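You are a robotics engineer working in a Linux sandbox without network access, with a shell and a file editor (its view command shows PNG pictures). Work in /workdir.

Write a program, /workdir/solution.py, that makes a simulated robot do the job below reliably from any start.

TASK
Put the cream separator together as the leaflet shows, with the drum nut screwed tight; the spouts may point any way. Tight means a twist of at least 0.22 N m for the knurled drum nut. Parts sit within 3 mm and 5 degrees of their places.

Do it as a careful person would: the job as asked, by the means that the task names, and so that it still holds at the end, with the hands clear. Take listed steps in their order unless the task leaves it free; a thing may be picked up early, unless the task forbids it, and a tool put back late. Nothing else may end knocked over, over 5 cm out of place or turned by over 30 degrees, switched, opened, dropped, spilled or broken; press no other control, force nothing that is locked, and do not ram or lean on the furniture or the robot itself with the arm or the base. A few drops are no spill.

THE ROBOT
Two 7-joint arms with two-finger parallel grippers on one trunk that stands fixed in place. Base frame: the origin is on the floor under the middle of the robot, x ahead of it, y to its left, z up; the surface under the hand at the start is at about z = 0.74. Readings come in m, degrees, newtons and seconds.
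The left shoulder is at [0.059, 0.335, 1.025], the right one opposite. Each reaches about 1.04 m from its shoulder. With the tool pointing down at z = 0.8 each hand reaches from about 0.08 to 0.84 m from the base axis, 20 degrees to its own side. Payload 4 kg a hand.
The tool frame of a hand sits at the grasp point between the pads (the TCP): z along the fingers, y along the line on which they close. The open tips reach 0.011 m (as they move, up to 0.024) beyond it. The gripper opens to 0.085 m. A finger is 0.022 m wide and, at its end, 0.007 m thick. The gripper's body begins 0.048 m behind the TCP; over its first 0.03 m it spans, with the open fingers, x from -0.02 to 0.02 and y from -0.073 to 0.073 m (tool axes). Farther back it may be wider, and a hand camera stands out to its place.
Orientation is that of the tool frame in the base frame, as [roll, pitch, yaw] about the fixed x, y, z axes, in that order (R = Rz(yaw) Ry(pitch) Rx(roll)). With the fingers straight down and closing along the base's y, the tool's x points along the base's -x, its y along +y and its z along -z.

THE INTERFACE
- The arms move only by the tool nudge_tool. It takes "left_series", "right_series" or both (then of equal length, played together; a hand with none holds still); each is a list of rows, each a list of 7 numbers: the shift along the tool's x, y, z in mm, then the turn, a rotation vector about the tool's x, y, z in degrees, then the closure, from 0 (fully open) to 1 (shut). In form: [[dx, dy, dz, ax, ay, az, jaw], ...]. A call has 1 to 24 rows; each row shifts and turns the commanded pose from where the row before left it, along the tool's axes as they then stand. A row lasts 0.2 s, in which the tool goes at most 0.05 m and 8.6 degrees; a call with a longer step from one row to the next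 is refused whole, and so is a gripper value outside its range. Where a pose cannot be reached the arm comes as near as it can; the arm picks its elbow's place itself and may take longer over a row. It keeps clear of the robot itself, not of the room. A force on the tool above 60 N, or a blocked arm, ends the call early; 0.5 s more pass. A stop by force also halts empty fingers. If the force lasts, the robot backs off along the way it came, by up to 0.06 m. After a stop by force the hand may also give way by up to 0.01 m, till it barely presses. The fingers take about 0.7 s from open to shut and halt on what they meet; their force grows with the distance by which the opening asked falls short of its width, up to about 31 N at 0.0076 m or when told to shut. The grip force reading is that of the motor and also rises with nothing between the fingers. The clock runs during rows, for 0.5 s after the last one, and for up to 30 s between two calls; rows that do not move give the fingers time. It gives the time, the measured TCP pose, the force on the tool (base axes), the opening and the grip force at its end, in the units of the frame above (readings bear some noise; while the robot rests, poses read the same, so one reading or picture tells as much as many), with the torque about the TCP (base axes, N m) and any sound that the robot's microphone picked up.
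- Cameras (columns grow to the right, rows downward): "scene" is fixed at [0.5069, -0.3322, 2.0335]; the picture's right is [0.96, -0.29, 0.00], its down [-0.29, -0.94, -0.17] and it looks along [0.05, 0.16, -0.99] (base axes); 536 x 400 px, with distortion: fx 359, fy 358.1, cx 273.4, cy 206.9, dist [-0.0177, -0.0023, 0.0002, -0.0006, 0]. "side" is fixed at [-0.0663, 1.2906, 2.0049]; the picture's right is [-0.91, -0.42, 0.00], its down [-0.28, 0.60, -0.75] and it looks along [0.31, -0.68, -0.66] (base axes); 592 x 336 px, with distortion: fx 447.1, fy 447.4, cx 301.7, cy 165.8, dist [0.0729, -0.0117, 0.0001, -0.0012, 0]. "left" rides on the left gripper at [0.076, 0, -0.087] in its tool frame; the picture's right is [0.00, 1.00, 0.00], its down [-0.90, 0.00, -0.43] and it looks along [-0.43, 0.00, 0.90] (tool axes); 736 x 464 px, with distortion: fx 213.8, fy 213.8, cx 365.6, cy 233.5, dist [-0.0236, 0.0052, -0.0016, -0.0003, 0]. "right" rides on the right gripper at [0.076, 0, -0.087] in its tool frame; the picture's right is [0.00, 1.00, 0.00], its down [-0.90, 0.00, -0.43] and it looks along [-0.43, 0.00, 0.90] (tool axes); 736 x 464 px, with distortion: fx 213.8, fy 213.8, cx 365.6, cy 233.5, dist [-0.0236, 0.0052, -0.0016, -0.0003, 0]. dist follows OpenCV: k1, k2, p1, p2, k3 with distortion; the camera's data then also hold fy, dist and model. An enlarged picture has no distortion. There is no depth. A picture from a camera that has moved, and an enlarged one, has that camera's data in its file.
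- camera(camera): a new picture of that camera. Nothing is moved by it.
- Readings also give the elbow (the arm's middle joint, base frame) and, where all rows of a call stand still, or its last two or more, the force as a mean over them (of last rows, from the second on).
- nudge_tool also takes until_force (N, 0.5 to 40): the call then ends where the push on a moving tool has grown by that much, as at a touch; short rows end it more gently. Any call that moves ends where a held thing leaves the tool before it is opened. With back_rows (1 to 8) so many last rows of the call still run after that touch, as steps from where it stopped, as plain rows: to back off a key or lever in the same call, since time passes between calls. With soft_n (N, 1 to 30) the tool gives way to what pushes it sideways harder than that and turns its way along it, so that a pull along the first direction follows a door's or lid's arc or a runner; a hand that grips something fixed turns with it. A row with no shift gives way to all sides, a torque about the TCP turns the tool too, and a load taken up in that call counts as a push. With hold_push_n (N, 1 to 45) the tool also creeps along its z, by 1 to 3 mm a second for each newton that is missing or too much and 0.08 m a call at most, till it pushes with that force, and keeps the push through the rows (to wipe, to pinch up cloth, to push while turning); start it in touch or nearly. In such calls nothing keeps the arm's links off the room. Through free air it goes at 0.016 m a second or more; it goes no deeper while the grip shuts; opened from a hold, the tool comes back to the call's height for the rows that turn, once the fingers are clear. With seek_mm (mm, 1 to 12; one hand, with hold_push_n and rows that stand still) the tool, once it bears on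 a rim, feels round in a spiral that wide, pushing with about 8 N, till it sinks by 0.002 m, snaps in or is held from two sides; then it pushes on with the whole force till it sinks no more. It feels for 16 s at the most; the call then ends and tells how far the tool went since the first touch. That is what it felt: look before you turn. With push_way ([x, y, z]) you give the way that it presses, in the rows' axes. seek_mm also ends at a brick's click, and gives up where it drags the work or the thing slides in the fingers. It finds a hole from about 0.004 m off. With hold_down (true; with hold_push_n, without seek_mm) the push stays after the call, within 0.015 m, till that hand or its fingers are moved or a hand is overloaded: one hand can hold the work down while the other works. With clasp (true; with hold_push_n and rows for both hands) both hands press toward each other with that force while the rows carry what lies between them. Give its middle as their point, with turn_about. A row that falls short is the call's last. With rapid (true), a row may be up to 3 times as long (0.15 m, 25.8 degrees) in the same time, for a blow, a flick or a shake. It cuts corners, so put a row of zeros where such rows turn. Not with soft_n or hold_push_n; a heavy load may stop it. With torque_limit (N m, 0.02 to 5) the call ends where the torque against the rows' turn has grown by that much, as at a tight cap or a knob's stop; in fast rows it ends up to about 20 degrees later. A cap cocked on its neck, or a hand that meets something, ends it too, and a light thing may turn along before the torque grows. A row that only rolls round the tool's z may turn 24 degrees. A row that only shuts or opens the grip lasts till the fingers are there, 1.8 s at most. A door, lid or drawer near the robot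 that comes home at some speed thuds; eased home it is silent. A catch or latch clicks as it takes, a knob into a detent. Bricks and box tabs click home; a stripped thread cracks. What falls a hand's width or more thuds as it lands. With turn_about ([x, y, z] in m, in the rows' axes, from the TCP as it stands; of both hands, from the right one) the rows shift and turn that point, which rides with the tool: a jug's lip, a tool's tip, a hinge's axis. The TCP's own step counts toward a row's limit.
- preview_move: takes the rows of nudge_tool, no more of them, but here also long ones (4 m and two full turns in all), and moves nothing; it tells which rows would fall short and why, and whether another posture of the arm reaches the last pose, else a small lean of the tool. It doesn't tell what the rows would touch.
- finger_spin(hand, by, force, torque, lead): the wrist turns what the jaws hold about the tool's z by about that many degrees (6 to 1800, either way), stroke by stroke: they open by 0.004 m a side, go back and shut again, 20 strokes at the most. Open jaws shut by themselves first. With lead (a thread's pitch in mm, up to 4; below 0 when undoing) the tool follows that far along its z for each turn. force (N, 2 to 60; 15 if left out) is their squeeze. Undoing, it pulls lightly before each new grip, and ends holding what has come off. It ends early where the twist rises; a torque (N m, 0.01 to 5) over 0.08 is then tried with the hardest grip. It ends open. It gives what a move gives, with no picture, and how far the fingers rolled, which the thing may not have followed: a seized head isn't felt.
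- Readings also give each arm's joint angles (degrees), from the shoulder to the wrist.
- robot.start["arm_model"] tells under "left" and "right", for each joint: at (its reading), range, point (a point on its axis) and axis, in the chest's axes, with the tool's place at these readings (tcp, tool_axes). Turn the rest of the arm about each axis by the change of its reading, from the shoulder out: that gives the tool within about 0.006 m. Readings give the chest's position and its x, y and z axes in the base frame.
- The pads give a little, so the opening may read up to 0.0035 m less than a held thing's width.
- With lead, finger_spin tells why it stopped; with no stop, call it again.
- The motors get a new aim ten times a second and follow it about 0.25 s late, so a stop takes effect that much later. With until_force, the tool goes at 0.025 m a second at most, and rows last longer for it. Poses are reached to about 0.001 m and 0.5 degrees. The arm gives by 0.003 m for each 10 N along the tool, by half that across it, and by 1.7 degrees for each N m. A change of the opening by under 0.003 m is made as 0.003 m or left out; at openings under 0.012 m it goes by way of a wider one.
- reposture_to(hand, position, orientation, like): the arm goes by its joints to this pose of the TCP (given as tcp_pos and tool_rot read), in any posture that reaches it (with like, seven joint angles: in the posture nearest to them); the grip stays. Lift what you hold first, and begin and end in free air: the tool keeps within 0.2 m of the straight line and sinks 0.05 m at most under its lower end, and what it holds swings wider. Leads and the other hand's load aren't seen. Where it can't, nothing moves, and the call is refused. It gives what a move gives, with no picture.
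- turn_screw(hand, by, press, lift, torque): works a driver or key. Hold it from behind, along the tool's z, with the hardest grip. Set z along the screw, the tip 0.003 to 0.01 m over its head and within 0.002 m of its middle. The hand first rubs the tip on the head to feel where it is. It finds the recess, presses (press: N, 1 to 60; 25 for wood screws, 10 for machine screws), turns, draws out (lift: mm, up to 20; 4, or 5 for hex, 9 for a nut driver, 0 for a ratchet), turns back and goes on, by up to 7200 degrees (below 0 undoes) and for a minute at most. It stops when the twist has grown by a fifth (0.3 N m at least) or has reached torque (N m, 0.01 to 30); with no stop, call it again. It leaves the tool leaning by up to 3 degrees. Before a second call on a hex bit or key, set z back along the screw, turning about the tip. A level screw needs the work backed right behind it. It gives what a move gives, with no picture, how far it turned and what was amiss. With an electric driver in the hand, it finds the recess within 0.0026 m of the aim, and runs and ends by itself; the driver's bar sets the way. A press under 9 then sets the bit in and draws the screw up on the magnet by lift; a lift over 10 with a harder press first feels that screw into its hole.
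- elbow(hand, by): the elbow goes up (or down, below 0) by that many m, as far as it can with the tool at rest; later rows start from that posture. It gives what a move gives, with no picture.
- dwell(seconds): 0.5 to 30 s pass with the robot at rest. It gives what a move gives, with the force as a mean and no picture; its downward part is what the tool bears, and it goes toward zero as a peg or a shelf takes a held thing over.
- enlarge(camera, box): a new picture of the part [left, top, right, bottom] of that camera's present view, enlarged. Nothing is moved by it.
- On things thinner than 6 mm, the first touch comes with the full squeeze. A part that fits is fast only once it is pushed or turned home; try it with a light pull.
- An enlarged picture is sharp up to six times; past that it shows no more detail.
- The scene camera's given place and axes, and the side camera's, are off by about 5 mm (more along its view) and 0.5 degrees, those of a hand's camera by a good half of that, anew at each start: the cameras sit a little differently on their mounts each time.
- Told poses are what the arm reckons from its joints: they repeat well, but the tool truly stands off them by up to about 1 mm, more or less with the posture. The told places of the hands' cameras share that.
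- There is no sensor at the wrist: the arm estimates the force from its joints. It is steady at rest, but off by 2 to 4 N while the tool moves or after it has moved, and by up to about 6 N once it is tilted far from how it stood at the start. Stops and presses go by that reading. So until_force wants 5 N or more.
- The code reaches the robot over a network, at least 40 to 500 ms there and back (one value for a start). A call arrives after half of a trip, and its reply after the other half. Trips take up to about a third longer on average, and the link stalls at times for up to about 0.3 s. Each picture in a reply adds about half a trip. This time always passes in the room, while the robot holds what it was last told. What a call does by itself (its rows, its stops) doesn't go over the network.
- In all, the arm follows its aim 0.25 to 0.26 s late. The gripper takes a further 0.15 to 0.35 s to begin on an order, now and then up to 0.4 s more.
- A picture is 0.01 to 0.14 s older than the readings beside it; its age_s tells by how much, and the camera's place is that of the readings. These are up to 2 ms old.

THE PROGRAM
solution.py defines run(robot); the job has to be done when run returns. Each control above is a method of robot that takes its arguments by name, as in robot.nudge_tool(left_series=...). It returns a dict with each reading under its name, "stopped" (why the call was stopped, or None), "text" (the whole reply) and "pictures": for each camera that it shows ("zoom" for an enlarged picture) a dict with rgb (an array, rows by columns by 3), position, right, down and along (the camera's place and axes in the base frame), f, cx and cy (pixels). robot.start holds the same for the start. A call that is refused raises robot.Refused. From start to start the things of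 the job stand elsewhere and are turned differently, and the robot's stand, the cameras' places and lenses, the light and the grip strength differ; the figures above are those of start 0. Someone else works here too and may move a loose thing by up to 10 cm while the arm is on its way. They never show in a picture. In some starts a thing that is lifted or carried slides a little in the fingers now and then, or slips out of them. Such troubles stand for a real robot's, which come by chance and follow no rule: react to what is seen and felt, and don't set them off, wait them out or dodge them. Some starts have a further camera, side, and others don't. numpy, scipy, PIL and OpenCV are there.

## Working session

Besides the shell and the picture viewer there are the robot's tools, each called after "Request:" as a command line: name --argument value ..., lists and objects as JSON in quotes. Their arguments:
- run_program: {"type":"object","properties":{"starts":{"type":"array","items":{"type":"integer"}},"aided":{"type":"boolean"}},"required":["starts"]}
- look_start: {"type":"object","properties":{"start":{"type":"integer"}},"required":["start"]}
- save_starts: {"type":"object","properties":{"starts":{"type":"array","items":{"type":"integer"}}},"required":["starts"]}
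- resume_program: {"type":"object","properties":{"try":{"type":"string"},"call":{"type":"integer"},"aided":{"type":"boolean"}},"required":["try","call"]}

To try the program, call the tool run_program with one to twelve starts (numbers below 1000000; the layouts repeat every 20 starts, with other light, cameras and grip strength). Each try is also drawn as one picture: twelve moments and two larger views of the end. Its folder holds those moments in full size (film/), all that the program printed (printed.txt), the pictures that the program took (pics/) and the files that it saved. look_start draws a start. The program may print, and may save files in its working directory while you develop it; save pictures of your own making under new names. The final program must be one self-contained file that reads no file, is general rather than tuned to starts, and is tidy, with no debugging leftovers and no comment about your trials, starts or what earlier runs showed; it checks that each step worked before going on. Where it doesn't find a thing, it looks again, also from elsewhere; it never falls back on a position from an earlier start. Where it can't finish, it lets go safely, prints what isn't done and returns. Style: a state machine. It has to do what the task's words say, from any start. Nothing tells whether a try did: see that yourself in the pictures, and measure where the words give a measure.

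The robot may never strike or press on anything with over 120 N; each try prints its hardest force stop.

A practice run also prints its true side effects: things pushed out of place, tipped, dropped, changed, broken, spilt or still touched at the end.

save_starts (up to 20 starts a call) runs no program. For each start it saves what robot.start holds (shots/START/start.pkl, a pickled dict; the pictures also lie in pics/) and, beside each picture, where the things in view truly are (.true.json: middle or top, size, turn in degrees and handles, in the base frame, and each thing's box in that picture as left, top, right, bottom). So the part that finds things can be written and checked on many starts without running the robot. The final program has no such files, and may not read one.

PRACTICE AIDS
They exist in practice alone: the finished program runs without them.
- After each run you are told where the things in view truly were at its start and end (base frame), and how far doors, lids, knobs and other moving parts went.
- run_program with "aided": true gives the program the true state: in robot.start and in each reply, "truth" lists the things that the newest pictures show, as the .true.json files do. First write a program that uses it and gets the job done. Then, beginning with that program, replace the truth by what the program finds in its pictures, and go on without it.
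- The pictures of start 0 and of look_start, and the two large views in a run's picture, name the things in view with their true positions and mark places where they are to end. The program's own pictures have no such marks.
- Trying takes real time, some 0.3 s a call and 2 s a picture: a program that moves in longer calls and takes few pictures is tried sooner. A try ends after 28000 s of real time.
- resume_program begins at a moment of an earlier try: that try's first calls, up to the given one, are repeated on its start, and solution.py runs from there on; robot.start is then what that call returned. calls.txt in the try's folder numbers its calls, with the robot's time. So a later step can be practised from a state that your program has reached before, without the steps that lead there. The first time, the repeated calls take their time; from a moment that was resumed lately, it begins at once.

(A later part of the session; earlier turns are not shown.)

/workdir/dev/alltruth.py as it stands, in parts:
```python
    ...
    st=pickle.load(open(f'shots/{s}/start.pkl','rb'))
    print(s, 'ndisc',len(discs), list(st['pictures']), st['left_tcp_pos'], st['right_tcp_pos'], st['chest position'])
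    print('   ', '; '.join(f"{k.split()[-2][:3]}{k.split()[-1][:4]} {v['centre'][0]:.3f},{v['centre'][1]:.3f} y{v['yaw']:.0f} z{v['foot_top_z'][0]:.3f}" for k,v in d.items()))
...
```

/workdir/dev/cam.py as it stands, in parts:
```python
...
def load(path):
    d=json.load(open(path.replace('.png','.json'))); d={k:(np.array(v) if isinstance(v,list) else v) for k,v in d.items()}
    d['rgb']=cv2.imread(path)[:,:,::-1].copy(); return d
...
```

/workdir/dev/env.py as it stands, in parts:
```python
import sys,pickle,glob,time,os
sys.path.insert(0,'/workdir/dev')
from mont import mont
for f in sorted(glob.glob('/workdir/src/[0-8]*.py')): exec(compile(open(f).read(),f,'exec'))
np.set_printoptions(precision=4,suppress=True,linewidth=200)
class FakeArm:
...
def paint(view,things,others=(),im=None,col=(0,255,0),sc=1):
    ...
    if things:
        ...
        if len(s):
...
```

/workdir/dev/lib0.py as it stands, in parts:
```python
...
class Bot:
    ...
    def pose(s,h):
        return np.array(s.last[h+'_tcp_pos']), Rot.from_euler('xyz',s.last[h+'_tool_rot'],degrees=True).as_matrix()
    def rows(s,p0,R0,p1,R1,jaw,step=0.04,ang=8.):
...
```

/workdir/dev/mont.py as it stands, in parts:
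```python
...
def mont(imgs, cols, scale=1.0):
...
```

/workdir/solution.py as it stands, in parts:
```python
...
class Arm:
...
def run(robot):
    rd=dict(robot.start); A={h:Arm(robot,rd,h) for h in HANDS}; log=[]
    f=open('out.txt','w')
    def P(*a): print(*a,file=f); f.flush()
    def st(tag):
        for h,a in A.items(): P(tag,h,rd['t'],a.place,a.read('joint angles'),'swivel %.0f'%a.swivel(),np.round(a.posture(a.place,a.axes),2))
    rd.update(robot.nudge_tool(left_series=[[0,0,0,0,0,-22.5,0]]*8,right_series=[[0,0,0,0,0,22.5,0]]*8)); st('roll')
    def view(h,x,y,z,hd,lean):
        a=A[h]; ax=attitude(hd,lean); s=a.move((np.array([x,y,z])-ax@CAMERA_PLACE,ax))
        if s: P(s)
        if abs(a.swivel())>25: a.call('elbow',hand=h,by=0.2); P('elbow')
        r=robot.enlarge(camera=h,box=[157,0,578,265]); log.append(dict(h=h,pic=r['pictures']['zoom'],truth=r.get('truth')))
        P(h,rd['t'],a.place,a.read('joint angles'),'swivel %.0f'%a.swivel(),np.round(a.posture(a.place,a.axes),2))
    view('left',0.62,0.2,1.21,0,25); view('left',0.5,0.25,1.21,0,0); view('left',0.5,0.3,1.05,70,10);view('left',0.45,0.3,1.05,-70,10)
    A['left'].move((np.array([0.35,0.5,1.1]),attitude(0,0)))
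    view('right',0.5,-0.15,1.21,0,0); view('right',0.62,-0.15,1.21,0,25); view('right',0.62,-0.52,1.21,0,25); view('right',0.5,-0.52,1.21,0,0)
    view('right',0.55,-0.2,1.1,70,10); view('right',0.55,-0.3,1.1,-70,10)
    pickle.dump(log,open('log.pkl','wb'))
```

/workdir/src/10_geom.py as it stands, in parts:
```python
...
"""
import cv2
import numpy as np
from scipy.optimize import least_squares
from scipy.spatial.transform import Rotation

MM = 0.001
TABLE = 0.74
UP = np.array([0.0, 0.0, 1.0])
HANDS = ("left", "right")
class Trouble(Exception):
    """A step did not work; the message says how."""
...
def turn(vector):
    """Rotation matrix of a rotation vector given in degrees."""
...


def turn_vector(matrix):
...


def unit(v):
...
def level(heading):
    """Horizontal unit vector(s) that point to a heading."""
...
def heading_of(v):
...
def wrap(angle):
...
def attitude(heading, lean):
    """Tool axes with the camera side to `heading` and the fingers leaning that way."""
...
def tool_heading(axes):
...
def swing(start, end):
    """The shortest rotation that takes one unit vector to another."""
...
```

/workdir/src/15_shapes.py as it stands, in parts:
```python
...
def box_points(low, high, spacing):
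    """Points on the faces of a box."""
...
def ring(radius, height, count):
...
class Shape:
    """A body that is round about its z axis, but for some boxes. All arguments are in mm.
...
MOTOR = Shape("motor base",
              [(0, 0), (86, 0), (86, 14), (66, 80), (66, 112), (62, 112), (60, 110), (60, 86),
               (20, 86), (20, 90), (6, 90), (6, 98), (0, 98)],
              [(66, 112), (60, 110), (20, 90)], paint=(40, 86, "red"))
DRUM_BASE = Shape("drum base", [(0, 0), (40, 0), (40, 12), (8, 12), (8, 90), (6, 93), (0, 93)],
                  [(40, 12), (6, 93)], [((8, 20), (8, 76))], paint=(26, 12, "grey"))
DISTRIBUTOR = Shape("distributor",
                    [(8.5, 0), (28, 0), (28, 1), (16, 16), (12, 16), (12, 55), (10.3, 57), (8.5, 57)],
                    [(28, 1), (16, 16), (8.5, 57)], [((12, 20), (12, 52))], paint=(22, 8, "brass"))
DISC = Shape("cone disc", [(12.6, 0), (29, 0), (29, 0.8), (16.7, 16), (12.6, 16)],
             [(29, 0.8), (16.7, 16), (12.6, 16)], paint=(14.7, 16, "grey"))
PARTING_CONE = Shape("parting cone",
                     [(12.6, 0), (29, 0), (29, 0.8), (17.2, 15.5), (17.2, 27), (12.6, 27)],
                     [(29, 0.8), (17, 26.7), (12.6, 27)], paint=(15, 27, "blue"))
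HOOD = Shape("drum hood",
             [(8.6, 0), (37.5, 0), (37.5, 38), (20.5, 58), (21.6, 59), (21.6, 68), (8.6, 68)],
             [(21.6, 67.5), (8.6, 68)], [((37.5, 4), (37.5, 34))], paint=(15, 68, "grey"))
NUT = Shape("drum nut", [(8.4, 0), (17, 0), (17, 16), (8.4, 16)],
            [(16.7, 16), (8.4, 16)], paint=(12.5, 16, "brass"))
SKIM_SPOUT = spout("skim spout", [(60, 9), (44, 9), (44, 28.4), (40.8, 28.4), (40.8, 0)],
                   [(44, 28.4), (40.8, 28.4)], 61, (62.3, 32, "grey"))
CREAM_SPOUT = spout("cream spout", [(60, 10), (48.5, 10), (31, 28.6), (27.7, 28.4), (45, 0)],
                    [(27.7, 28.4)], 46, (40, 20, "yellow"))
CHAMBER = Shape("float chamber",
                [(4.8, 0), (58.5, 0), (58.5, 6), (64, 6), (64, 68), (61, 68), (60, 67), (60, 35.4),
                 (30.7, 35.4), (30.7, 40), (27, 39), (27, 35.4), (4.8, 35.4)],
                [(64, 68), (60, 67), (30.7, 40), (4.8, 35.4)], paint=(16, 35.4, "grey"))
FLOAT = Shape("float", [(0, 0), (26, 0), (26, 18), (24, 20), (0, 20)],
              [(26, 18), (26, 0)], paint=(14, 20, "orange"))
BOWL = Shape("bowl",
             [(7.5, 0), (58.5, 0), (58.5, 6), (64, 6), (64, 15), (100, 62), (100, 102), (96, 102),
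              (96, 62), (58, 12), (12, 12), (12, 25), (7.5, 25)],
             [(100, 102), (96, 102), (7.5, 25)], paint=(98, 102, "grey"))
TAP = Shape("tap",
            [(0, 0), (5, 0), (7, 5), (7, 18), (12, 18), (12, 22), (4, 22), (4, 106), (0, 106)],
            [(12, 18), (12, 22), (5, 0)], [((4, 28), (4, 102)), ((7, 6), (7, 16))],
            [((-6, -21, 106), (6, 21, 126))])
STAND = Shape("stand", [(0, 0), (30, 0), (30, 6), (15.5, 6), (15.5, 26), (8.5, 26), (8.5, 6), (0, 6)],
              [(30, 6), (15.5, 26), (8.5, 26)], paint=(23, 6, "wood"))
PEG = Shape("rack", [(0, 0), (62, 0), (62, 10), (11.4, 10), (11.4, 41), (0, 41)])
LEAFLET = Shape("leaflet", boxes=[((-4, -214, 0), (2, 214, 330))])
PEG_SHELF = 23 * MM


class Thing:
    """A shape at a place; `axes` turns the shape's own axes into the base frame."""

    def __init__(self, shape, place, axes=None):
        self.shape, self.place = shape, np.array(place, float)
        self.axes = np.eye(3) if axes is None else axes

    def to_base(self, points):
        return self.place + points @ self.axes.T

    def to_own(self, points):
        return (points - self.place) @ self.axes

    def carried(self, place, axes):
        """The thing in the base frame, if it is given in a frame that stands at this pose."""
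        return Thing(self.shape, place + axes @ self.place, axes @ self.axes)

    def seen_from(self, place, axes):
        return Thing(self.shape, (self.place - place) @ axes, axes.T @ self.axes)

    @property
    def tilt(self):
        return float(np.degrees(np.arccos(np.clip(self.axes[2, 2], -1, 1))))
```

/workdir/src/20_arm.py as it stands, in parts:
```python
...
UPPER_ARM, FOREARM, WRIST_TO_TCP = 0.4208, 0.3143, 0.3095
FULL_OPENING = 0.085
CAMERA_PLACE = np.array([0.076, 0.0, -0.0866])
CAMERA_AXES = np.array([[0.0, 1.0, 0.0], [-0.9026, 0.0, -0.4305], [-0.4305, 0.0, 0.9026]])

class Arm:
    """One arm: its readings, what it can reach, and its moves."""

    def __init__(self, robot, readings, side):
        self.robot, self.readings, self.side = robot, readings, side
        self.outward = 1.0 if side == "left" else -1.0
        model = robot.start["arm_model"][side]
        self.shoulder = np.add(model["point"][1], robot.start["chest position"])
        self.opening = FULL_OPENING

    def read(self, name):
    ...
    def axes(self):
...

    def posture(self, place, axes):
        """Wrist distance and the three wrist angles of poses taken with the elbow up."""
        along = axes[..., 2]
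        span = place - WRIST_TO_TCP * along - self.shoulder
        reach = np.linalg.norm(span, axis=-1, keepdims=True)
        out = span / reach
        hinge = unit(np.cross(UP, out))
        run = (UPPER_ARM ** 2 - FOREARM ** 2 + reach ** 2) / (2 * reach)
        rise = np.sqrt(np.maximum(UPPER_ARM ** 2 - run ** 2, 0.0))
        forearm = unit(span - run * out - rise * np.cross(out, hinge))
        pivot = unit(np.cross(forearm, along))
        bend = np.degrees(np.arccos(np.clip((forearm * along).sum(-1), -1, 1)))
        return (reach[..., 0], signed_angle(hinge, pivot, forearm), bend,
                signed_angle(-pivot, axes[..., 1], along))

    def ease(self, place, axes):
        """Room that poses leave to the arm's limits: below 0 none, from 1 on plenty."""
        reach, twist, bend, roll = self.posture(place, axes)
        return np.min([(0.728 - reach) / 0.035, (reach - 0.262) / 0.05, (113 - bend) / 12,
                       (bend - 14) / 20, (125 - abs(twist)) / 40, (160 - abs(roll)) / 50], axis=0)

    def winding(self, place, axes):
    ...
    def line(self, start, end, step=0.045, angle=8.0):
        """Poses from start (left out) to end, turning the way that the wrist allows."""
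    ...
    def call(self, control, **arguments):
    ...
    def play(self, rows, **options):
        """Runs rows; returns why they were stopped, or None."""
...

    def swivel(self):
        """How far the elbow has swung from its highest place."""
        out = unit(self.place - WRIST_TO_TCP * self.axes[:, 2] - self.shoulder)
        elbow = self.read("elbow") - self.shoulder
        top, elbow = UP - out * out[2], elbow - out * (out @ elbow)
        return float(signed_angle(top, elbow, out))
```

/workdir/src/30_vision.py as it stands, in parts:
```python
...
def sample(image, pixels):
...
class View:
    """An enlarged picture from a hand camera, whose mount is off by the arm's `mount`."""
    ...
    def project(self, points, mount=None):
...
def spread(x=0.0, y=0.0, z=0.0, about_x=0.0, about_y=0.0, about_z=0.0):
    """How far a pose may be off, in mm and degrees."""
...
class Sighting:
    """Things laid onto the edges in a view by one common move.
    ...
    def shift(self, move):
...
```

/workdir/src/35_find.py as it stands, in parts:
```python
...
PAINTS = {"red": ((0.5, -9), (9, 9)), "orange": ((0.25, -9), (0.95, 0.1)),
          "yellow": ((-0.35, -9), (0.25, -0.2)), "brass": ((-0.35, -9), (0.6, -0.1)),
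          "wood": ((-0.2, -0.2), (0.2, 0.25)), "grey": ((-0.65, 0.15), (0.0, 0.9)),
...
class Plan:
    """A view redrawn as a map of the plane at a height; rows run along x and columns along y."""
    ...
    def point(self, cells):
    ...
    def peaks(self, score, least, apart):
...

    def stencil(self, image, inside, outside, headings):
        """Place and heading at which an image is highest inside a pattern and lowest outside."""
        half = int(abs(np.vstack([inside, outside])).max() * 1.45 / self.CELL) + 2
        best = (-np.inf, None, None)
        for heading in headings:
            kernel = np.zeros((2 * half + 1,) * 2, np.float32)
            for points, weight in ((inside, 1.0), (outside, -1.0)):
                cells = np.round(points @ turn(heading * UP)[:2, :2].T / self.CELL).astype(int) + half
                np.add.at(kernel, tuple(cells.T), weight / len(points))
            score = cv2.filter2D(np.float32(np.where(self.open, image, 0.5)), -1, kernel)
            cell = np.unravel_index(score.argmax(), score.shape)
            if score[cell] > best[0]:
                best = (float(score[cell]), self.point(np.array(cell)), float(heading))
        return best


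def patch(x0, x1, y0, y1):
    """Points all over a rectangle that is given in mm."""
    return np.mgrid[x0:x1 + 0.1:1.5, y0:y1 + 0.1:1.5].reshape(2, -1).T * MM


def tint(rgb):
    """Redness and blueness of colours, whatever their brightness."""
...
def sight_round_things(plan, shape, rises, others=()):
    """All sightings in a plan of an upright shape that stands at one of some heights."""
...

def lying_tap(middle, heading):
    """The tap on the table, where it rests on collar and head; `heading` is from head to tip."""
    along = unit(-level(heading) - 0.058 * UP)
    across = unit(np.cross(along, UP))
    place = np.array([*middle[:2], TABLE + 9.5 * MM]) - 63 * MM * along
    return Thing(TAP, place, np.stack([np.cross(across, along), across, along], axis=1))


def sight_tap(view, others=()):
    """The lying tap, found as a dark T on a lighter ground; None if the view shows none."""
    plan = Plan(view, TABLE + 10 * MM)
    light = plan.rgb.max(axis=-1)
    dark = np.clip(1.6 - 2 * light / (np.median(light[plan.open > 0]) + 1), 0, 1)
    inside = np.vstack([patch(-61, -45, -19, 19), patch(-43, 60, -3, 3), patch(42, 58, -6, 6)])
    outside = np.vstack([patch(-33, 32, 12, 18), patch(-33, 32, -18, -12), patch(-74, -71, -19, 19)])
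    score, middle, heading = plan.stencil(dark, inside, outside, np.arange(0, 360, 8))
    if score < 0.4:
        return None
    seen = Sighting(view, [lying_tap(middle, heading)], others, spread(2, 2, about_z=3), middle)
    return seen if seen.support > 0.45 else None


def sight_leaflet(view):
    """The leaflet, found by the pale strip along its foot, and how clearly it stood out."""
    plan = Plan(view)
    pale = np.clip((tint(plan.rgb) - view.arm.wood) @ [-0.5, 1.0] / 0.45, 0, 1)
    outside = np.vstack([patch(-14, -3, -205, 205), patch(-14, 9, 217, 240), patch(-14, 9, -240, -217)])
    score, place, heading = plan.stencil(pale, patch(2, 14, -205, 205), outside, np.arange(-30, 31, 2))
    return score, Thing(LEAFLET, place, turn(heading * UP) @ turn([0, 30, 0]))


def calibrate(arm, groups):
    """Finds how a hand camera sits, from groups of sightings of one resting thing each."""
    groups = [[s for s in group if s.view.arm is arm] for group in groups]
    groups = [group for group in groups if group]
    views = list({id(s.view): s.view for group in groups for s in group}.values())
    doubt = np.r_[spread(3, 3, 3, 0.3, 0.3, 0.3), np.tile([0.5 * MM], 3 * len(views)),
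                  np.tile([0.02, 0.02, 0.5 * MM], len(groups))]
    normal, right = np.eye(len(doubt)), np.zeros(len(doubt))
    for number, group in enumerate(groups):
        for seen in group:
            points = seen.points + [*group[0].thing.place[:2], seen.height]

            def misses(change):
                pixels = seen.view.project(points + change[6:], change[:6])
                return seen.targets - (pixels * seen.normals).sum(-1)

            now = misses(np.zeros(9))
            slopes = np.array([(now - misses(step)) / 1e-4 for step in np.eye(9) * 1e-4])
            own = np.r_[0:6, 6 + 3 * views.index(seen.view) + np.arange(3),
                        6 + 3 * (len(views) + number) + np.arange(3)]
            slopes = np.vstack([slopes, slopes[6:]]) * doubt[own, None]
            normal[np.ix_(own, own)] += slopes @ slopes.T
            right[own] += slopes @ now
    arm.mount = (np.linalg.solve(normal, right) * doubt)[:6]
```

View /workdir/dev/m1.png

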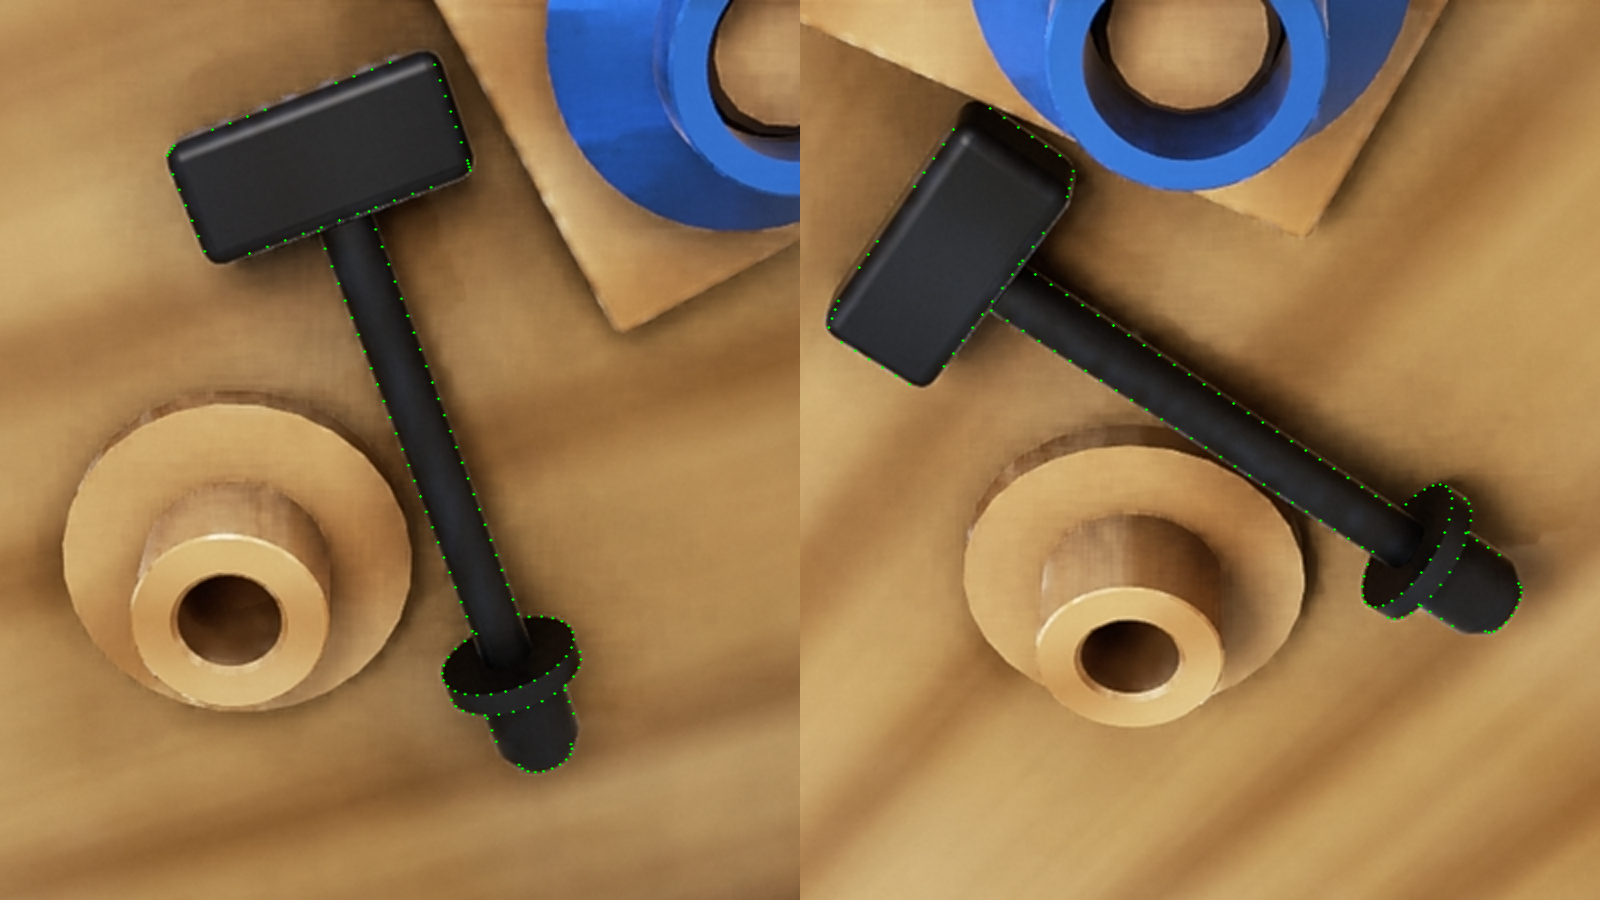

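```bash
cd /workdir && python3 - <<'E'
s=open('src/15_shapes.py').read()
a=s.index('TAP = Shape'); b=s.index('STAND = ')
s=s[:a]+'''TAP = Shape("tap",
            [(0, 0), (5, 0), (7.2, 5), (7.2, 17.3), (12, 17.3), (12, 21.4), (4.2, 21.4), (4.2, 104), (0, 104)],
            [(11.9, 17.3), (11.9, 21.4), (5, 0)], [((4.2, 28), (4.2, 100)), ((7.2, 6), (7.2, 16))],
            [((-5.8, -20.9, 103.5), (5.8, 20.9, 121.3))])
'''+s[b:]
open('src/15_shapes.py','w').write(s)
s=open('src/35_find.py').read()
a=s.index('    def stencil'); b=s.index('def patch')
s=s[:a]+'''    def stencil(self, image, inside, outside, headings, least):
        """Scores, places and headings at which an image is high inside a pattern and low outside."""
        half = int(abs(np.vstack([inside, outside])).max() * 1.45 / self.CELL) + 2
        image, scores = np.float32(np.where(self.open, image, 0.5)), []
        for heading in headings:
            kernel = np.zeros((2 * half + 1,) * 2, np.float32)
            for points, weight in ((inside, 1.0), (outside, -1.0)):
                cells = np.round(points @ turn(heading * UP)[:2, :2].T / self.CELL).astype(int) + half
                np.add.at(kernel, tuple(cells.T), weight / len(points))
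            scores.append(cv2.filter2D(image, -1, kernel) * self.open)
        best, which = np.max(scores, axis=0), np.argmax(scores, axis=0)
        return [(best[tuple(cell)], self.point(cell), headings[which[tuple(cell)]])
                for cell in self.peaks(best, least, 0.1)[:3]]


'''+s[b:]
a=s.index('def lying_tap'); b=s.index('def calibrate')
s=s[:a]+'''def lying_tap(middle, heading):
    """The tap on the table, where it rests on collar and head; `heading` is from head to tip."""
    along = unit(-level(heading) - 0.055 * UP)
    across = unit(np.cross(along, UP))
    place = np.array([*middle[:2], TABLE + 9.6 * MM]) - TAP_MIDDLE * along
    return Thing(TAP, place, np.stack([np.cross(across, along), across, along], axis=1))


def sight_taps(view, others=()):
    """All sightings of the lying tap, a dark T on a lighter ground."""
    plan, sightings = Plan(view, TABLE + 10 * MM), []
    light = plan.rgb.max(axis=-1)
    dark = np.clip(1.6 - 2 * light / (np.median(light[plan.open > 0]) + 1), 0, 1)
    inside = np.vstack([patch(-59, -45, -19, 19), patch(-43, 58, -3, 3), patch(40, 56, -6, 6)])
    outside = np.vstack([patch(-33, 30, 12, 18), patch(-33, 30, -18, -12), patch(-72, -69, -19, 19)])
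    for _, middle, heading in plan.stencil(dark, inside, outside, np.arange(0, 360, 8), 0.5):
        seen = Sighting(view, [lying_tap(middle, heading)], others, spread(2, 2, about_z=3), middle)
        if seen.support > 0.45 and seen.count > 60:
            sightings.append(seen)
    return sightings


def sight_leaflet(view):
    """The leaflet, found by the pale strip along its foot; None if the view doesn't show it."""
    plan = Plan(view)
    pale = np.clip((tint(plan.rgb) - view.arm.wood) @ [-0.5, 1.0] / 0.45, 0, 1)
    inside = np.vstack([patch(2, 14, -205, 205), patch(2, 14, 170, 205), patch(2, 14, -205, -170)])
    outside = np.vstack([patch(-14, -3, -205, 205), patch(-26, 3, 222, 250), patch(-26, 3, -250, -222)])
    found = plan.stencil(pale - (patch_of_wall(plan)), inside, outside, np.arange(-30, 31, 2), 0.7)
    return found


'''+s[b:]
s=s.replace('''    inside = np.vstack([patch(2, 14, -205, 205), patch(2, 14, 170, 205), patch(2, 14, -205, -170)])
    outside = np.vstack([patch(-14, -3, -205, 205), patch(-26, 3, 222, 250), patch(-26, 3, -250, -222)])
    found = plan.stencil(pale - (patch_of_wall(plan)), inside, outside, np.arange(-30, 31, 2), 0.7)
    return found
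''','''    ends = np.vstack([patch(2, 14, 222, 280), patch(2, 14, -280, -222)])
    outside = np.vstack([patch(-14, -3, -205, 205), ends, ends, ends])
    for _, place, heading in plan.stencil(pale, patch(2, 14, -205, 205), outside,
                                          np.arange(-30, 31, 2), 0.62):
        return Thing(LEAFLET, place, turn(heading * UP) @ turn([0, 30, 0]))
    return None
''')
open('src/35_find.py','w').write(s)
s=open('src/15_shapes.py').read()
s=s.replace("PEG_SHELF = 23 * MM\n","PEG_SHELF, TAP_MIDDLE = 23 * MM, 60.5 * MM\n")
open('src/15_shapes.py','w').write(s)
E
cat > dev/t6.py <<'E'
exec(open('/workdir/dev/env.py').read())
ims=[]
for d in sys.argv[1:]:
    L=pickle.load(open(d+'/log.pkl','rb')); A={h:FakeArm(h) for h in HANDS}
    for a in A.values(): a.wood=np.array([0.31,-0.52])
    V=[View(e['pic'],A[e['h']]) for e in L]
    taps=[sight_taps(v) for v in V]; print(d,'tap',[[(round(g.support,2),g.count,g.pivot[:2].round(3).tolist()) for g in G] for G in taps])
    lf=[sight_leaflet(V[i]) for i in (0,5,6)]; print('   leaflet',[t and (t.place[:2].round(3).tolist(),round(heading_of(t.axes[:,0]))) for t in lf])
    cv=np.zeros((800,1100,3),np.uint8)
    for i in (5,6,0,7,4,1):
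        p=Plan(V[i]); o=np.round((p.corner-[0.05,-0.95])/p.CELL).astype(int); m=p.open>0; sub=cv[o[0]:o[0]+m.shape[0],o[1]:o[1]+m.shape[1]]; m=m[:sub.shape[0],:sub.shape[1]]; sub[m]=p.rgb[:sub.shape[0],:sub.shape[1]][m][:,::-1]
    for y in np.arange(-0.9,0.7,0.1): cv[:,int((y+0.95)/0.0015)]=(0,255,0)
    for x in np.arange(0.1,1.21,0.1): cv[int((x-0.05)/0.0015)]=(0,255,0)
    ims.append(cv[::-1,::-1])
cv2.imwrite('dev/m1.png',mont(ims[:4],2,0.7))
E
python3 dev/t6.py runs/007_* runs/008_*
```

```text
runs/007_start18 tap [[(0.66, 102, [0.6, -0.125])], [], [], [], [(0.52, 82, [0.605, -0.129])], [], [], [], [(0.57, 91, [0.598, -0.127])], []]
   leaflet [([0.72, 0.254], 0), ([0.722, 0.256], 2), None]
runs/007_start2 tap [[], [], [], [], [], [], [], [], [], []]
   leaflet [([0.772, 0.23], 6), ([0.776, 0.23], 4), None]
runs/008_start20 tap [[], [], [], [], [], [], [], [], [], []]
   leaflet [([0.814, 0.173], -4), ([0.814, 0.167], -4), None]
runs/008_start21 tap [[], [], [], [], [], [], [], [], [], []]
   leaflet [([0.776, 0.27], -6), None, None]
runs/008_start23 tap [[], [], [], [], [], [], [], [], [], []]
   leaflet [([0.817, 0.135], 2), None, None]
runs/008_start24 tap [[], [], [], [], [], [], [], [], [], []]
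   leaflet [([0.793, 0.043], -6), None, None]
runs/008_start28 tap [[], [], [], [], [], [], [], [], [], []]
   leaflet [([0.691, 0.217], -8), None, None]
runs/008_start35 tap [[(0.69, 105, [0.615, -0.122])], [], [], [], [], [], [], [], [], []]
   leaflet [([0.707, 0.095], 4), None, None]
```

View /workdir/dev/m1.png

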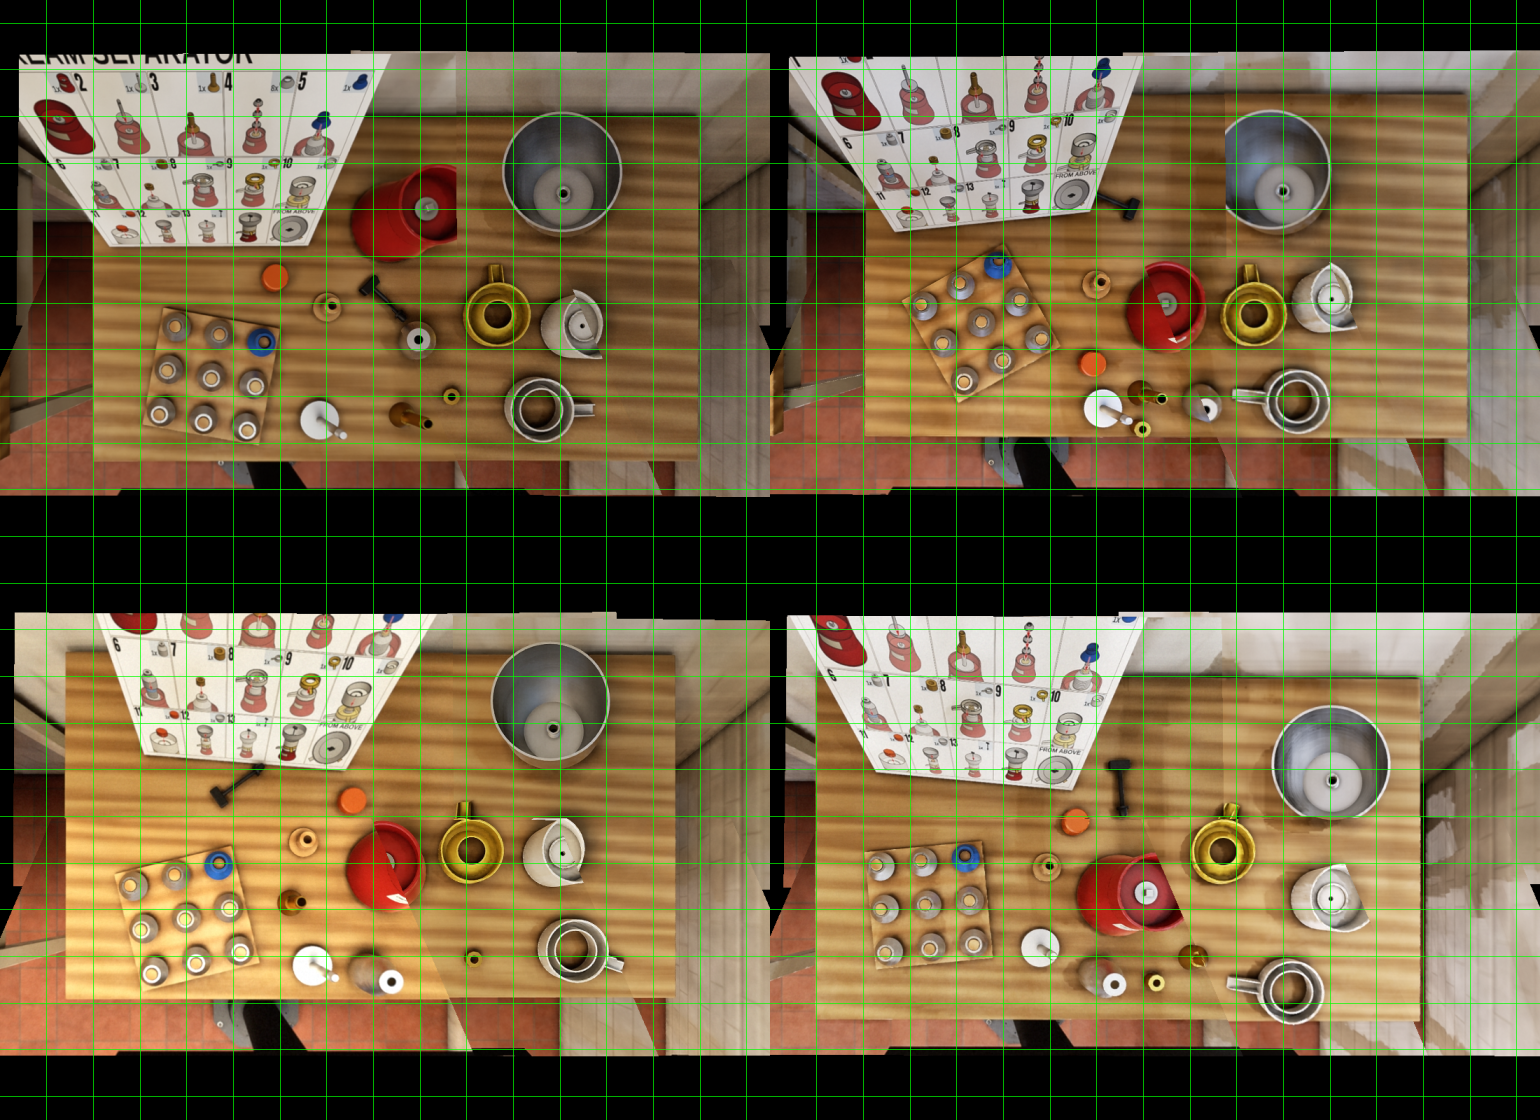

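```bash
cd /workdir && cat > dev/t7.py <<'E'
exec(open('/workdir/dev/env.py').read())
ims=[]
for d,i in [('008_start21',0),('008_start21',5),('008_start20',0),('008_start23',0),('008_start28',0),('007_start2',5),('007_start2',0),('007_start18',5)]:
    L=pickle.load(open('runs/'+d+'/log.pkl','rb')); view=View(L[i]['pic'],FakeArm(L[i]['h']))
    plan=Plan(view,TABLE+.01); light = plan.rgb.max(axis=-1)
    dark = np.clip(1.6 - 2 * (light / (np.median(light[plan.open > 0]) + 1)), 0, 1)
    inside = np.vstack([patch(-59, -45, -19, 19), patch(-43, 58, -3, 3), patch(40, 56, -6, 6)])
    outside = np.vstack([patch(-33, 30, 12, 18), patch(-33, 30, -18, -12), patch(-72, -69, -19, 19)])
    R=plan.stencil(dark, inside, outside, np.arange(0, 360, 8), 0.3)
    for k,(s,m,h) in enumerate(R):
        g=Sighting(view, [lying_tap(m, h)], [], spread(2, 2, about_z=3), m); print(d,i,round(s,2),m,h,round(g.support,2),g.count)
        if k==0:
            im=paint(view,g.things,sc=3); u=(view.project(g.pivot)*3).astype(int); ims.append(cv2.copyMakeBorder(im,180,180,180,180,0)[u[1]:u[1]+360,u[0]:u[0]+360])
cv2.imwrite('dev/m1.png',mont(ims,4))
E
python3 dev/t7.py
```

```text
008_start21 0 0.76 [ 0.7567 -0.0451  0.75  ] 184 0.67 107
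008_start21 0 0.63 [ 0.6847 -0.2326  0.75  ] 120 0.25 29
008_start21 0 0.53 [ 0.9907 -0.1096  0.75  ] 272 0.39 60
008_start21 5 0.91 [ 0.7538 -0.0549  0.75  ] 184 0.56 91
008_start21 5 0.61 [0.9878 0.0066 0.75  ] 272 0.3 48
008_start21 5 0.59 [ 0.9878 -0.5709  0.75  ] 88 0.33 44
008_start20 0 0.94 [0.7687 0.1861 0.75  ] 304 0.62 96
008_start20 0 0.75 [0.9277 0.6226 0.75  ] 232 0.28 36
008_start20 0 0.51 [ 0.6607 -0.2099  0.75  ] 88 0.29 40
008_start23 0 0.9 [ 0.6906 -0.0426  0.75  ] 256 0.83 128
008_start23 0 0.67 [0.8856 0.4974 0.75  ] 48 0.35 53
008_start23 0 0.66 [0.9636 0.5814 0.75  ] 224 0.34 52
008_start28 0 0.82 [0.567  0.0879 0.75  ] 184 0.67 51
008_start28 0 0.65 [0.834  0.5439 0.75  ] 56 0.25 37
008_start28 0 0.62 [0.882  0.6204 0.75  ] 240 0.23 31
007_start2 5 0.91 [ 0.8153 -0.0279  0.75  ] 72 0.36 56
007_start2 5 0.54 [ 1.0418 -0.0609  0.75  ] 272 0.2 32
007_start2 5 0.54 [ 1.0418 -0.0039  0.75  ] 272 0.16 26
007_start2 0 0.73 [0.9659 0.6208 0.75  ] 232 0.33 40
007_start2 0 0.56 [ 0.8174 -0.0212  0.75  ] 64 0.54 86
007_start2 0 0.51 [ 1.0394 -0.2027  0.75  ] 272 0.24 35
007_start18 5 0.96 [ 0.6022 -0.1285  0.75  ] 224 0.42 67
007_start18 5 0.54 [ 0.9967 -0.028   0.75  ] 88 0.27 42
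007_start18 5 0.53 [ 0.6922 -0.106   0.75  ] 168 0.11 17
```

View /workdir/dev/m1.png

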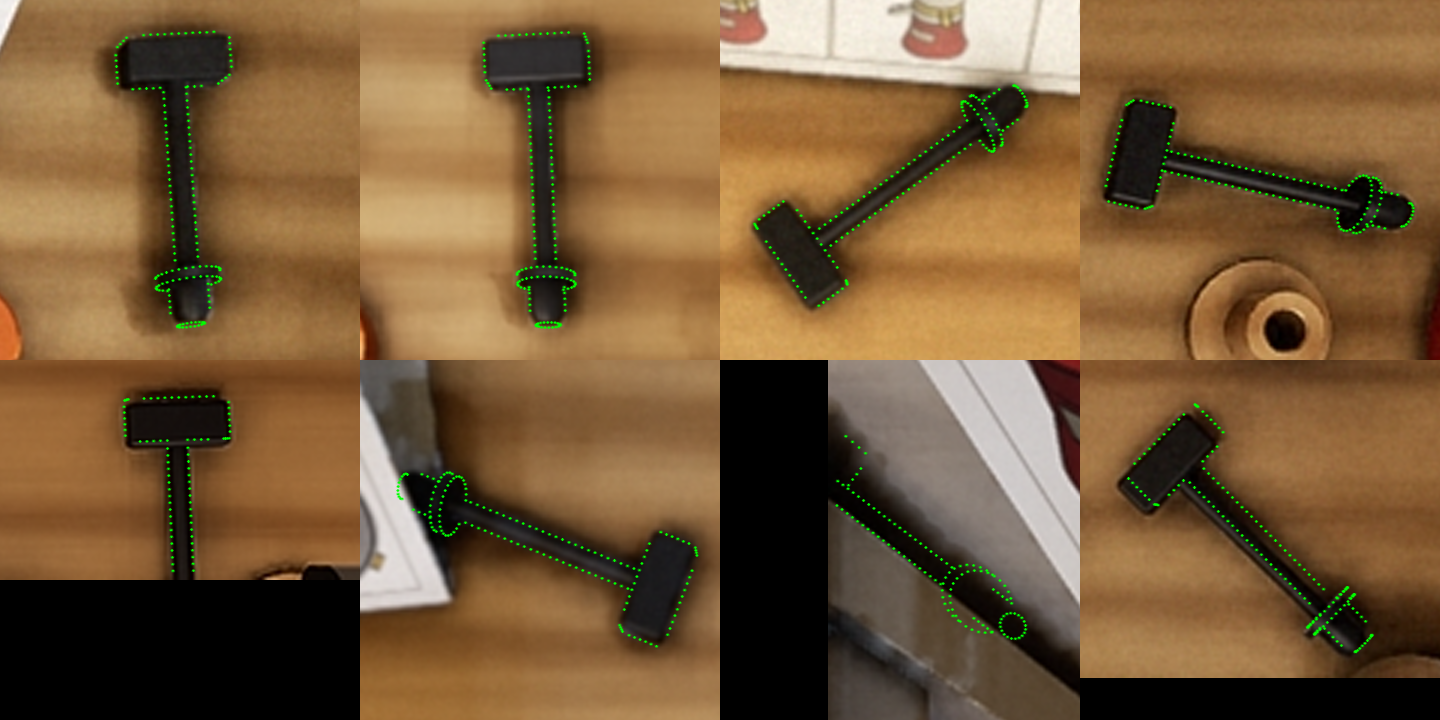

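```bash
cd /workdir && python3 - <<'E'
s=open('src/35_find.py').read()
s=s.replace("    light = plan.rgb.max(axis=-1)\n","    light = np.float32(plan.rgb.max(axis=-1))\n")
s=s.replace('''    for _, middle, heading in plan.stencil(dark, inside, outside, np.arange(0, 360, 8), 0.5):
        seen = Sighting(view, [lying_tap(middle, heading)], others, spread(2, 2, about_z=3), middle)
        if seen.support > 0.45 and seen.count > 60:
            sightings.append(seen)
    return sightings
''','''    for score, middle, heading in plan.stencil(dark, inside, outside, np.arange(0, 360, 8), 0.5):
        seen = Sighting(view, [lying_tap(middle, heading)], others, spread(2, 2, about_z=3), middle)
        seen.support = (seen.support + 2 * score) / 3 + 0.05
        if seen.support > 0.72 and seen.count > 45:
            sightings.append(seen)
    return sightings
''')
s=s.replace('''def sight_leaflet(view):''','''def with_nozzle_found(view, thing):
    """A spout turned so that its nozzle lies on the strip that is least like wood."""
    tip = thing.shape.boxes[0, 1, 0] / MM
    inside = patch(70, tip - 4, -8, 8)
    outside = np.vstack([patch(74, tip, 21, 24), patch(74, tip, -24, -21)])
    turns = turn(np.arange(0, 360, 3)[:, None] * UP)

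    def unlike_wood(flat):
        points = thing.place + np.c_[flat, np.full(len(flat), 0.014)] @ turns.transpose(0, 2, 1)
        pixels = view.project(points)
        apart = np.linalg.norm(tint(sample(view.rgb, pixels)) - view.arm.wood, axis=-1)
        return np.where(sample(view.open, pixels)[..., 0], np.minimum(apart, 0.4), 0.15).mean(axis=1)

    score = unlike_wood(inside) - unlike_wood(outside)
    return Thing(thing.shape, thing.place, turns[score.argmax()]), score.max()


def wood_tint(plans):
    """The commonest warm tint in some plans."""
    tints = np.vstack([tint(plan.rgb[plan.open > 0][::5]) for plan in plans])
    counts, reds, blues = np.histogram2d(*tints.T, bins=45, range=[[0, 0.9], [-1.2, -0.3]])
    red, blue = np.unravel_index(cv2.GaussianBlur(counts, (0, 0), 1.5).argmax(), counts.shape)
    return np.array([reds[red], blues[blue]]) + 0.01


def sight_leaflet(view):''')
s=s.replace('''def calibrate(arm''','''def apart(a, b):
    return float(np.linalg.norm((a.place - b.place)[:2]))


def sort_out(sightings):
    """Groups the sightings by thing, best first, and drops those whose room a better one takes."""
    groups, kept = [], []
    for seen in sorted(sightings, key=merit, reverse=True):
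        for group in groups:
            if group[0].thing.shape is seen.thing.shape and apart(group[0].thing, seen.thing) < 0.015:
                group.append(seen)
                break
        else:
            groups.append([seen])
    for group in sorted(groups, key=lambda group: -sum(map(merit, group))):
        thing, rivals = group[0].thing, [other[0].thing for other in kept]
        if sum(rival.shape is thing.shape for rival in rivals) < max(ORDER.count(thing.shape), 1) and all(
                apart(thing, rival) > 0.7 * (thing.shape.radius + rival.shape.radius) for rival in rivals):
            kept.append(group)
    return kept


def calibrate(arm''')
s=s.replace("        apart = np.linalg.norm(tint(","        unlike = np.linalg.norm(tint(").replace("np.minimum(apart, 0.4)","np.minimum(unlike, 0.4)")
s=s.replace('''"brass": ((-0.35, -9), (0.6, -0.1))''','''"brass": ((-0.4, -9), (0.6, -0.07))''')
open('src/35_find.py','w').write(s)

s=open('src/15_shapes.py').read()
s=s.replace('''

class Thing:''','''
# The leaflet's steps: each part, and the height in mm over the table at which its foot ends.
STEPS = [(MOTOR, 0), (DRUM_BASE, 90), (DISTRIBUTOR, 102), *[(DISC, 106 + 3.5 * k) for k in range(8)],
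         (PARTING_CONE, 134), (HOOD, 102), (NUT, 170), (SKIM_SPOUT, 106), (CREAM_SPOUT, 132),
         (CHAMBER, 158), (FLOAT, 193.4), (BOWL, 220), (TAP, 227.7)]
ORDER = [shape for shape, _ in STEPS]


class Thing:''')
open('src/15_shapes.py','w').write(s)

s=open('src/20_arm.py').read()
s=s.replace('''

class Arm:''','''

def tip_reach(opening):
    """How far the finger tips reach beyond the TCP."""
    return np.sqrt(0.057 ** 2 - (opening / 2 - 0.006) ** 2) - 0.033


def hand_boxes(opening):
    """Boxes, in the tool frame, round the pads, the gripper's front, and all that is behind it."""
    half, tip = opening / 2 / MM, tip_reach(opening) / MM

    def both_sides(*boxes):
        return [((x0, min(s * y0, s * y1), z0), (x1, max(s * y0, s * y1), z1))
                for (x0, y0, z0), (x1, y1, z1) in boxes for s in (1, -1)]

    pads = both_sides(((-11, half, tip - 7), (11, half + 7, tip)),
                      ((-11, half, tip - 38), (11, half + 13, tip - 7)))
    front = both_sides(((-14, half + 2, tip - 48), (14, half + 22, tip - 38)),
                       ((-19, half, tip - 68), (19, half + 32, tip - 48)))
    front.append(((-20, -40, -70), (20, 40, -48)))
    back = [((-20, -70, -95), (20, 70, -62)), ((-38, -38, -150), (38, 38, -84)),
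            ((-55, -20, -120), (-38, 20, -84)), ((38, -13, -120), (98, 13, -83)),
            ((38, -45, -165), (78, 45, -136))]
    return [np.array(boxes) * MM for boxes in (pads, front, back)]


def hand_points(opening):
    """Points on the pads, and points on the rest of the hand and the wrist."""
    pads, front, back = hand_boxes(opening)
    wrist = [ring(0.04 if z > -0.26 else 0.055, z, 12)[0] for z in np.arange(-0.36, -0.15, 0.02)]
    return (np.vstack([box_points(*box, 0.007) for box in pads]),
            np.vstack([box_points(*box, 0.015) for box in (*front, *back)] + wrist))


class Arm:''')
s=s.replace('''        self.opening = FULL_OPENING
''','''        self.opening, self.load = FULL_OPENING, None
        self.mount, self.wood = np.zeros(6), None
        self.lens = robot.start["pictures"][side]
''')
s=s.replace('''    def posture(self, place, axes):
        """Wrist distance and the three wrist angles of poses taken with the elbow up."""
        along = axes[..., 2]
        span = place - WRIST_TO_TCP * along - self.shoulder
''','''    @property
    def held(self):
        """The load, as a thing in the base frame."""
        return self.load.carried(self.place, self.axes)

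    def posture(self, place, axes):
        """Wrist distance and the three wrist angles of poses taken with the elbow up."""
        along = axes[..., 2]
        span = place - WRIST_TO_TCP * along - self.shoulder
''')
s=s.replace('''        return np.min([(0.728 - reach) / 0.035, (reach - 0.262) / 0.05, (113 - bend) / 12,
                       (bend - 14) / 20, (125 - abs(twist)) / 40, (160 - abs(roll)) / 50], axis=0)
''','''        ahead = place[..., 0] - WRIST_TO_TCP * axes[..., 0, 2]
        return np.min([(0.728 - reach) / 0.035, (reach - 0.27) / 0.06, (113 - bend) / 12,
                       (bend - 14) / 20, (125 - abs(twist)) / 40, (160 - abs(roll)) / 50,
                       (ahead - 0.17) / 0.08], axis=0)
''')
s=s.replace('''    def swivel(self):''','''    def miss(self, place, axes):
        """How far the tool is from a pose, in metres and degrees."""
        return np.linalg.norm(place - self.place), np.linalg.norm(turn_vector(self.axes.T @ axes))

    def repose(self, place, axes):
        """Goes to a pose by the joints, in the posture with the elbow up."""
        reach, twist, bend, roll = self.posture(place, axes)
        span = place - WRIST_TO_TCP * axes[:, 2] - self.shoulder
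        raised = np.arccos(np.clip((UPPER_ARM ** 2 + reach ** 2 - FOREARM ** 2) / (2 * UPPER_ARM * reach), -1, 1))
        flexed = np.arccos(np.clip((reach ** 2 - UPPER_ARM ** 2 - FOREARM ** 2) / (2 * UPPER_ARM * FOREARM), -1, 1))
        like = [-self.outward * heading_of(span), np.degrees(np.arccos(span[2] / reach) - raised), 0.0,
                np.degrees(flexed), self.outward * twist, bend, self.outward * roll]
        self.call("reposture_to", hand=self.side, position=place.tolist(), like=[float(a) for a in like],
                  orientation=Rotation.from_matrix(axes).as_euler("xyz", degrees=True).tolist())

    def look(self, points=None):
        """An enlarged view that takes in some points, or else all that lies ahead of the fingers."""
        size = np.array(self.lens["rgb"].shape[1::-1])
        if points is None:
            box = [0.213 * size[0], 0, 0.787 * size[0], 0.574 * size[1]]
        else:
            seen = ((points - self.place) @ self.axes - CAMERA_PLACE) @ CAMERA_AXES.T
            pixels = self.lens["f"] * seen[:, :2] / np.maximum(seen[:, 2:], 0.02)
            pixels = np.clip(pixels + [self.lens["cx"], self.lens["cy"]], 0, size)
            low, high = pixels.min(axis=0), pixels.max(axis=0)
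            half = size / 2 * np.clip(((high - low + 24) / size).max(), 1 / 4.5, 1.0)
            middle = np.clip((low + high) / 2, half, size - half)
            box = [*(middle - half), *(middle + half)]
        picture = self.robot.enlarge(camera=self.side, box=[int(round(v)) for v in box])["pictures"]["zoom"]
        pads, front, _ = hand_boxes(self.width)
        return View(picture, self, [self.place + box_points(low - MM, high + MM, 1.0) @ self.axes.T
                                    for low, high in (*pads, *front)])

    def swivel(self):''')
open('src/20_arm.py','w').write(s)
E
cat > src/40_plan.py <<'E'
# ---------------------------------------------------------------- planning

class Terrain:
    """The heights of what stands on the table, and the walls behind it and to its right."""
    CELL = 2 * MM
    CORNER = np.array([-0.1, -1.1])

    def __init__(self, things, walls):
        self.heights, self.grown = np.full((750, 1000), TABLE, np.float32), {}
        for thing in things:
            cloud = thing.to_base(thing.shape.cloud)
            np.maximum.at(self.heights, self.cells(cloud), np.float32(cloud[:, 2]))
        self.walls = walls

    def cells(self, points):
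        cells = np.int32((points[..., :2] - self.CORNER) / self.CELL)
        return np.clip(cells[..., 0], 0, 749), np.clip(cells[..., 1], 0, 999)

    def lack(self, points, beside, below):
        """By how much each set of points must rise to keep these margins, given in mm."""
        if beside not in self.grown:
            size = 2 * round(beside * MM / self.CELL) + 1
            self.grown[beside] = cv2.dilate(self.heights, cv2.getStructuringElement(cv2.MORPH_ELLIPSE, (size, size)))
        return (self.grown[beside][self.cells(points)] + below * MM - points[..., 2]).max(axis=-1)

    def walled(self, points):
        return ((points[..., 0] > self.walls[0]) | (points[..., 1] < self.walls[1])).any(axis=-1)


def posed(points, places, axes):
    return places[..., None, :] + points @ np.swapaxes(axes, -1, -2)


def burden(arm, terrain, places, axes, openings, headroom, drop=0.0):
    """How awkward tool poses are (infinitely so if impossible), and by how much they must rise.

    The pads are at the first opening and the rest at the second. The arm has to reach
    `headroom` higher as well, and a pose may rise by `drop` to come clear.
    """
    ease = np.minimum(arm.ease(places, axes), arm.ease(places + headroom * UP, axes))
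    cost, rise, near = np.full(len(places), np.inf), np.zeros(len(places)), ease > 0
    if near.any():
        pads = posed(hand_points(openings[0])[0], places[near], axes[near])
        body = posed(hand_points(openings[1])[1], places[near], axes[near])
        lack = np.maximum(np.maximum(terrain.lack(pads, 2, 1), terrain.lack(body, 4, 3)), 0)
        tight = 0.4 * (terrain.lack(pads, 8, 1) > lack + MM) + 0.8 * (terrain.lack(body, 14, 9) > lack)
        roll = arm.posture(places[near], axes[near])[3]
        value = tight + 40 * lack + 3 * (1 - np.minimum(ease[near], 1)) ** 2 + (roll / 130) ** 2
        cost[near] = np.where((lack > drop + 0.3 * MM) | terrain.walled(body), np.inf, value)
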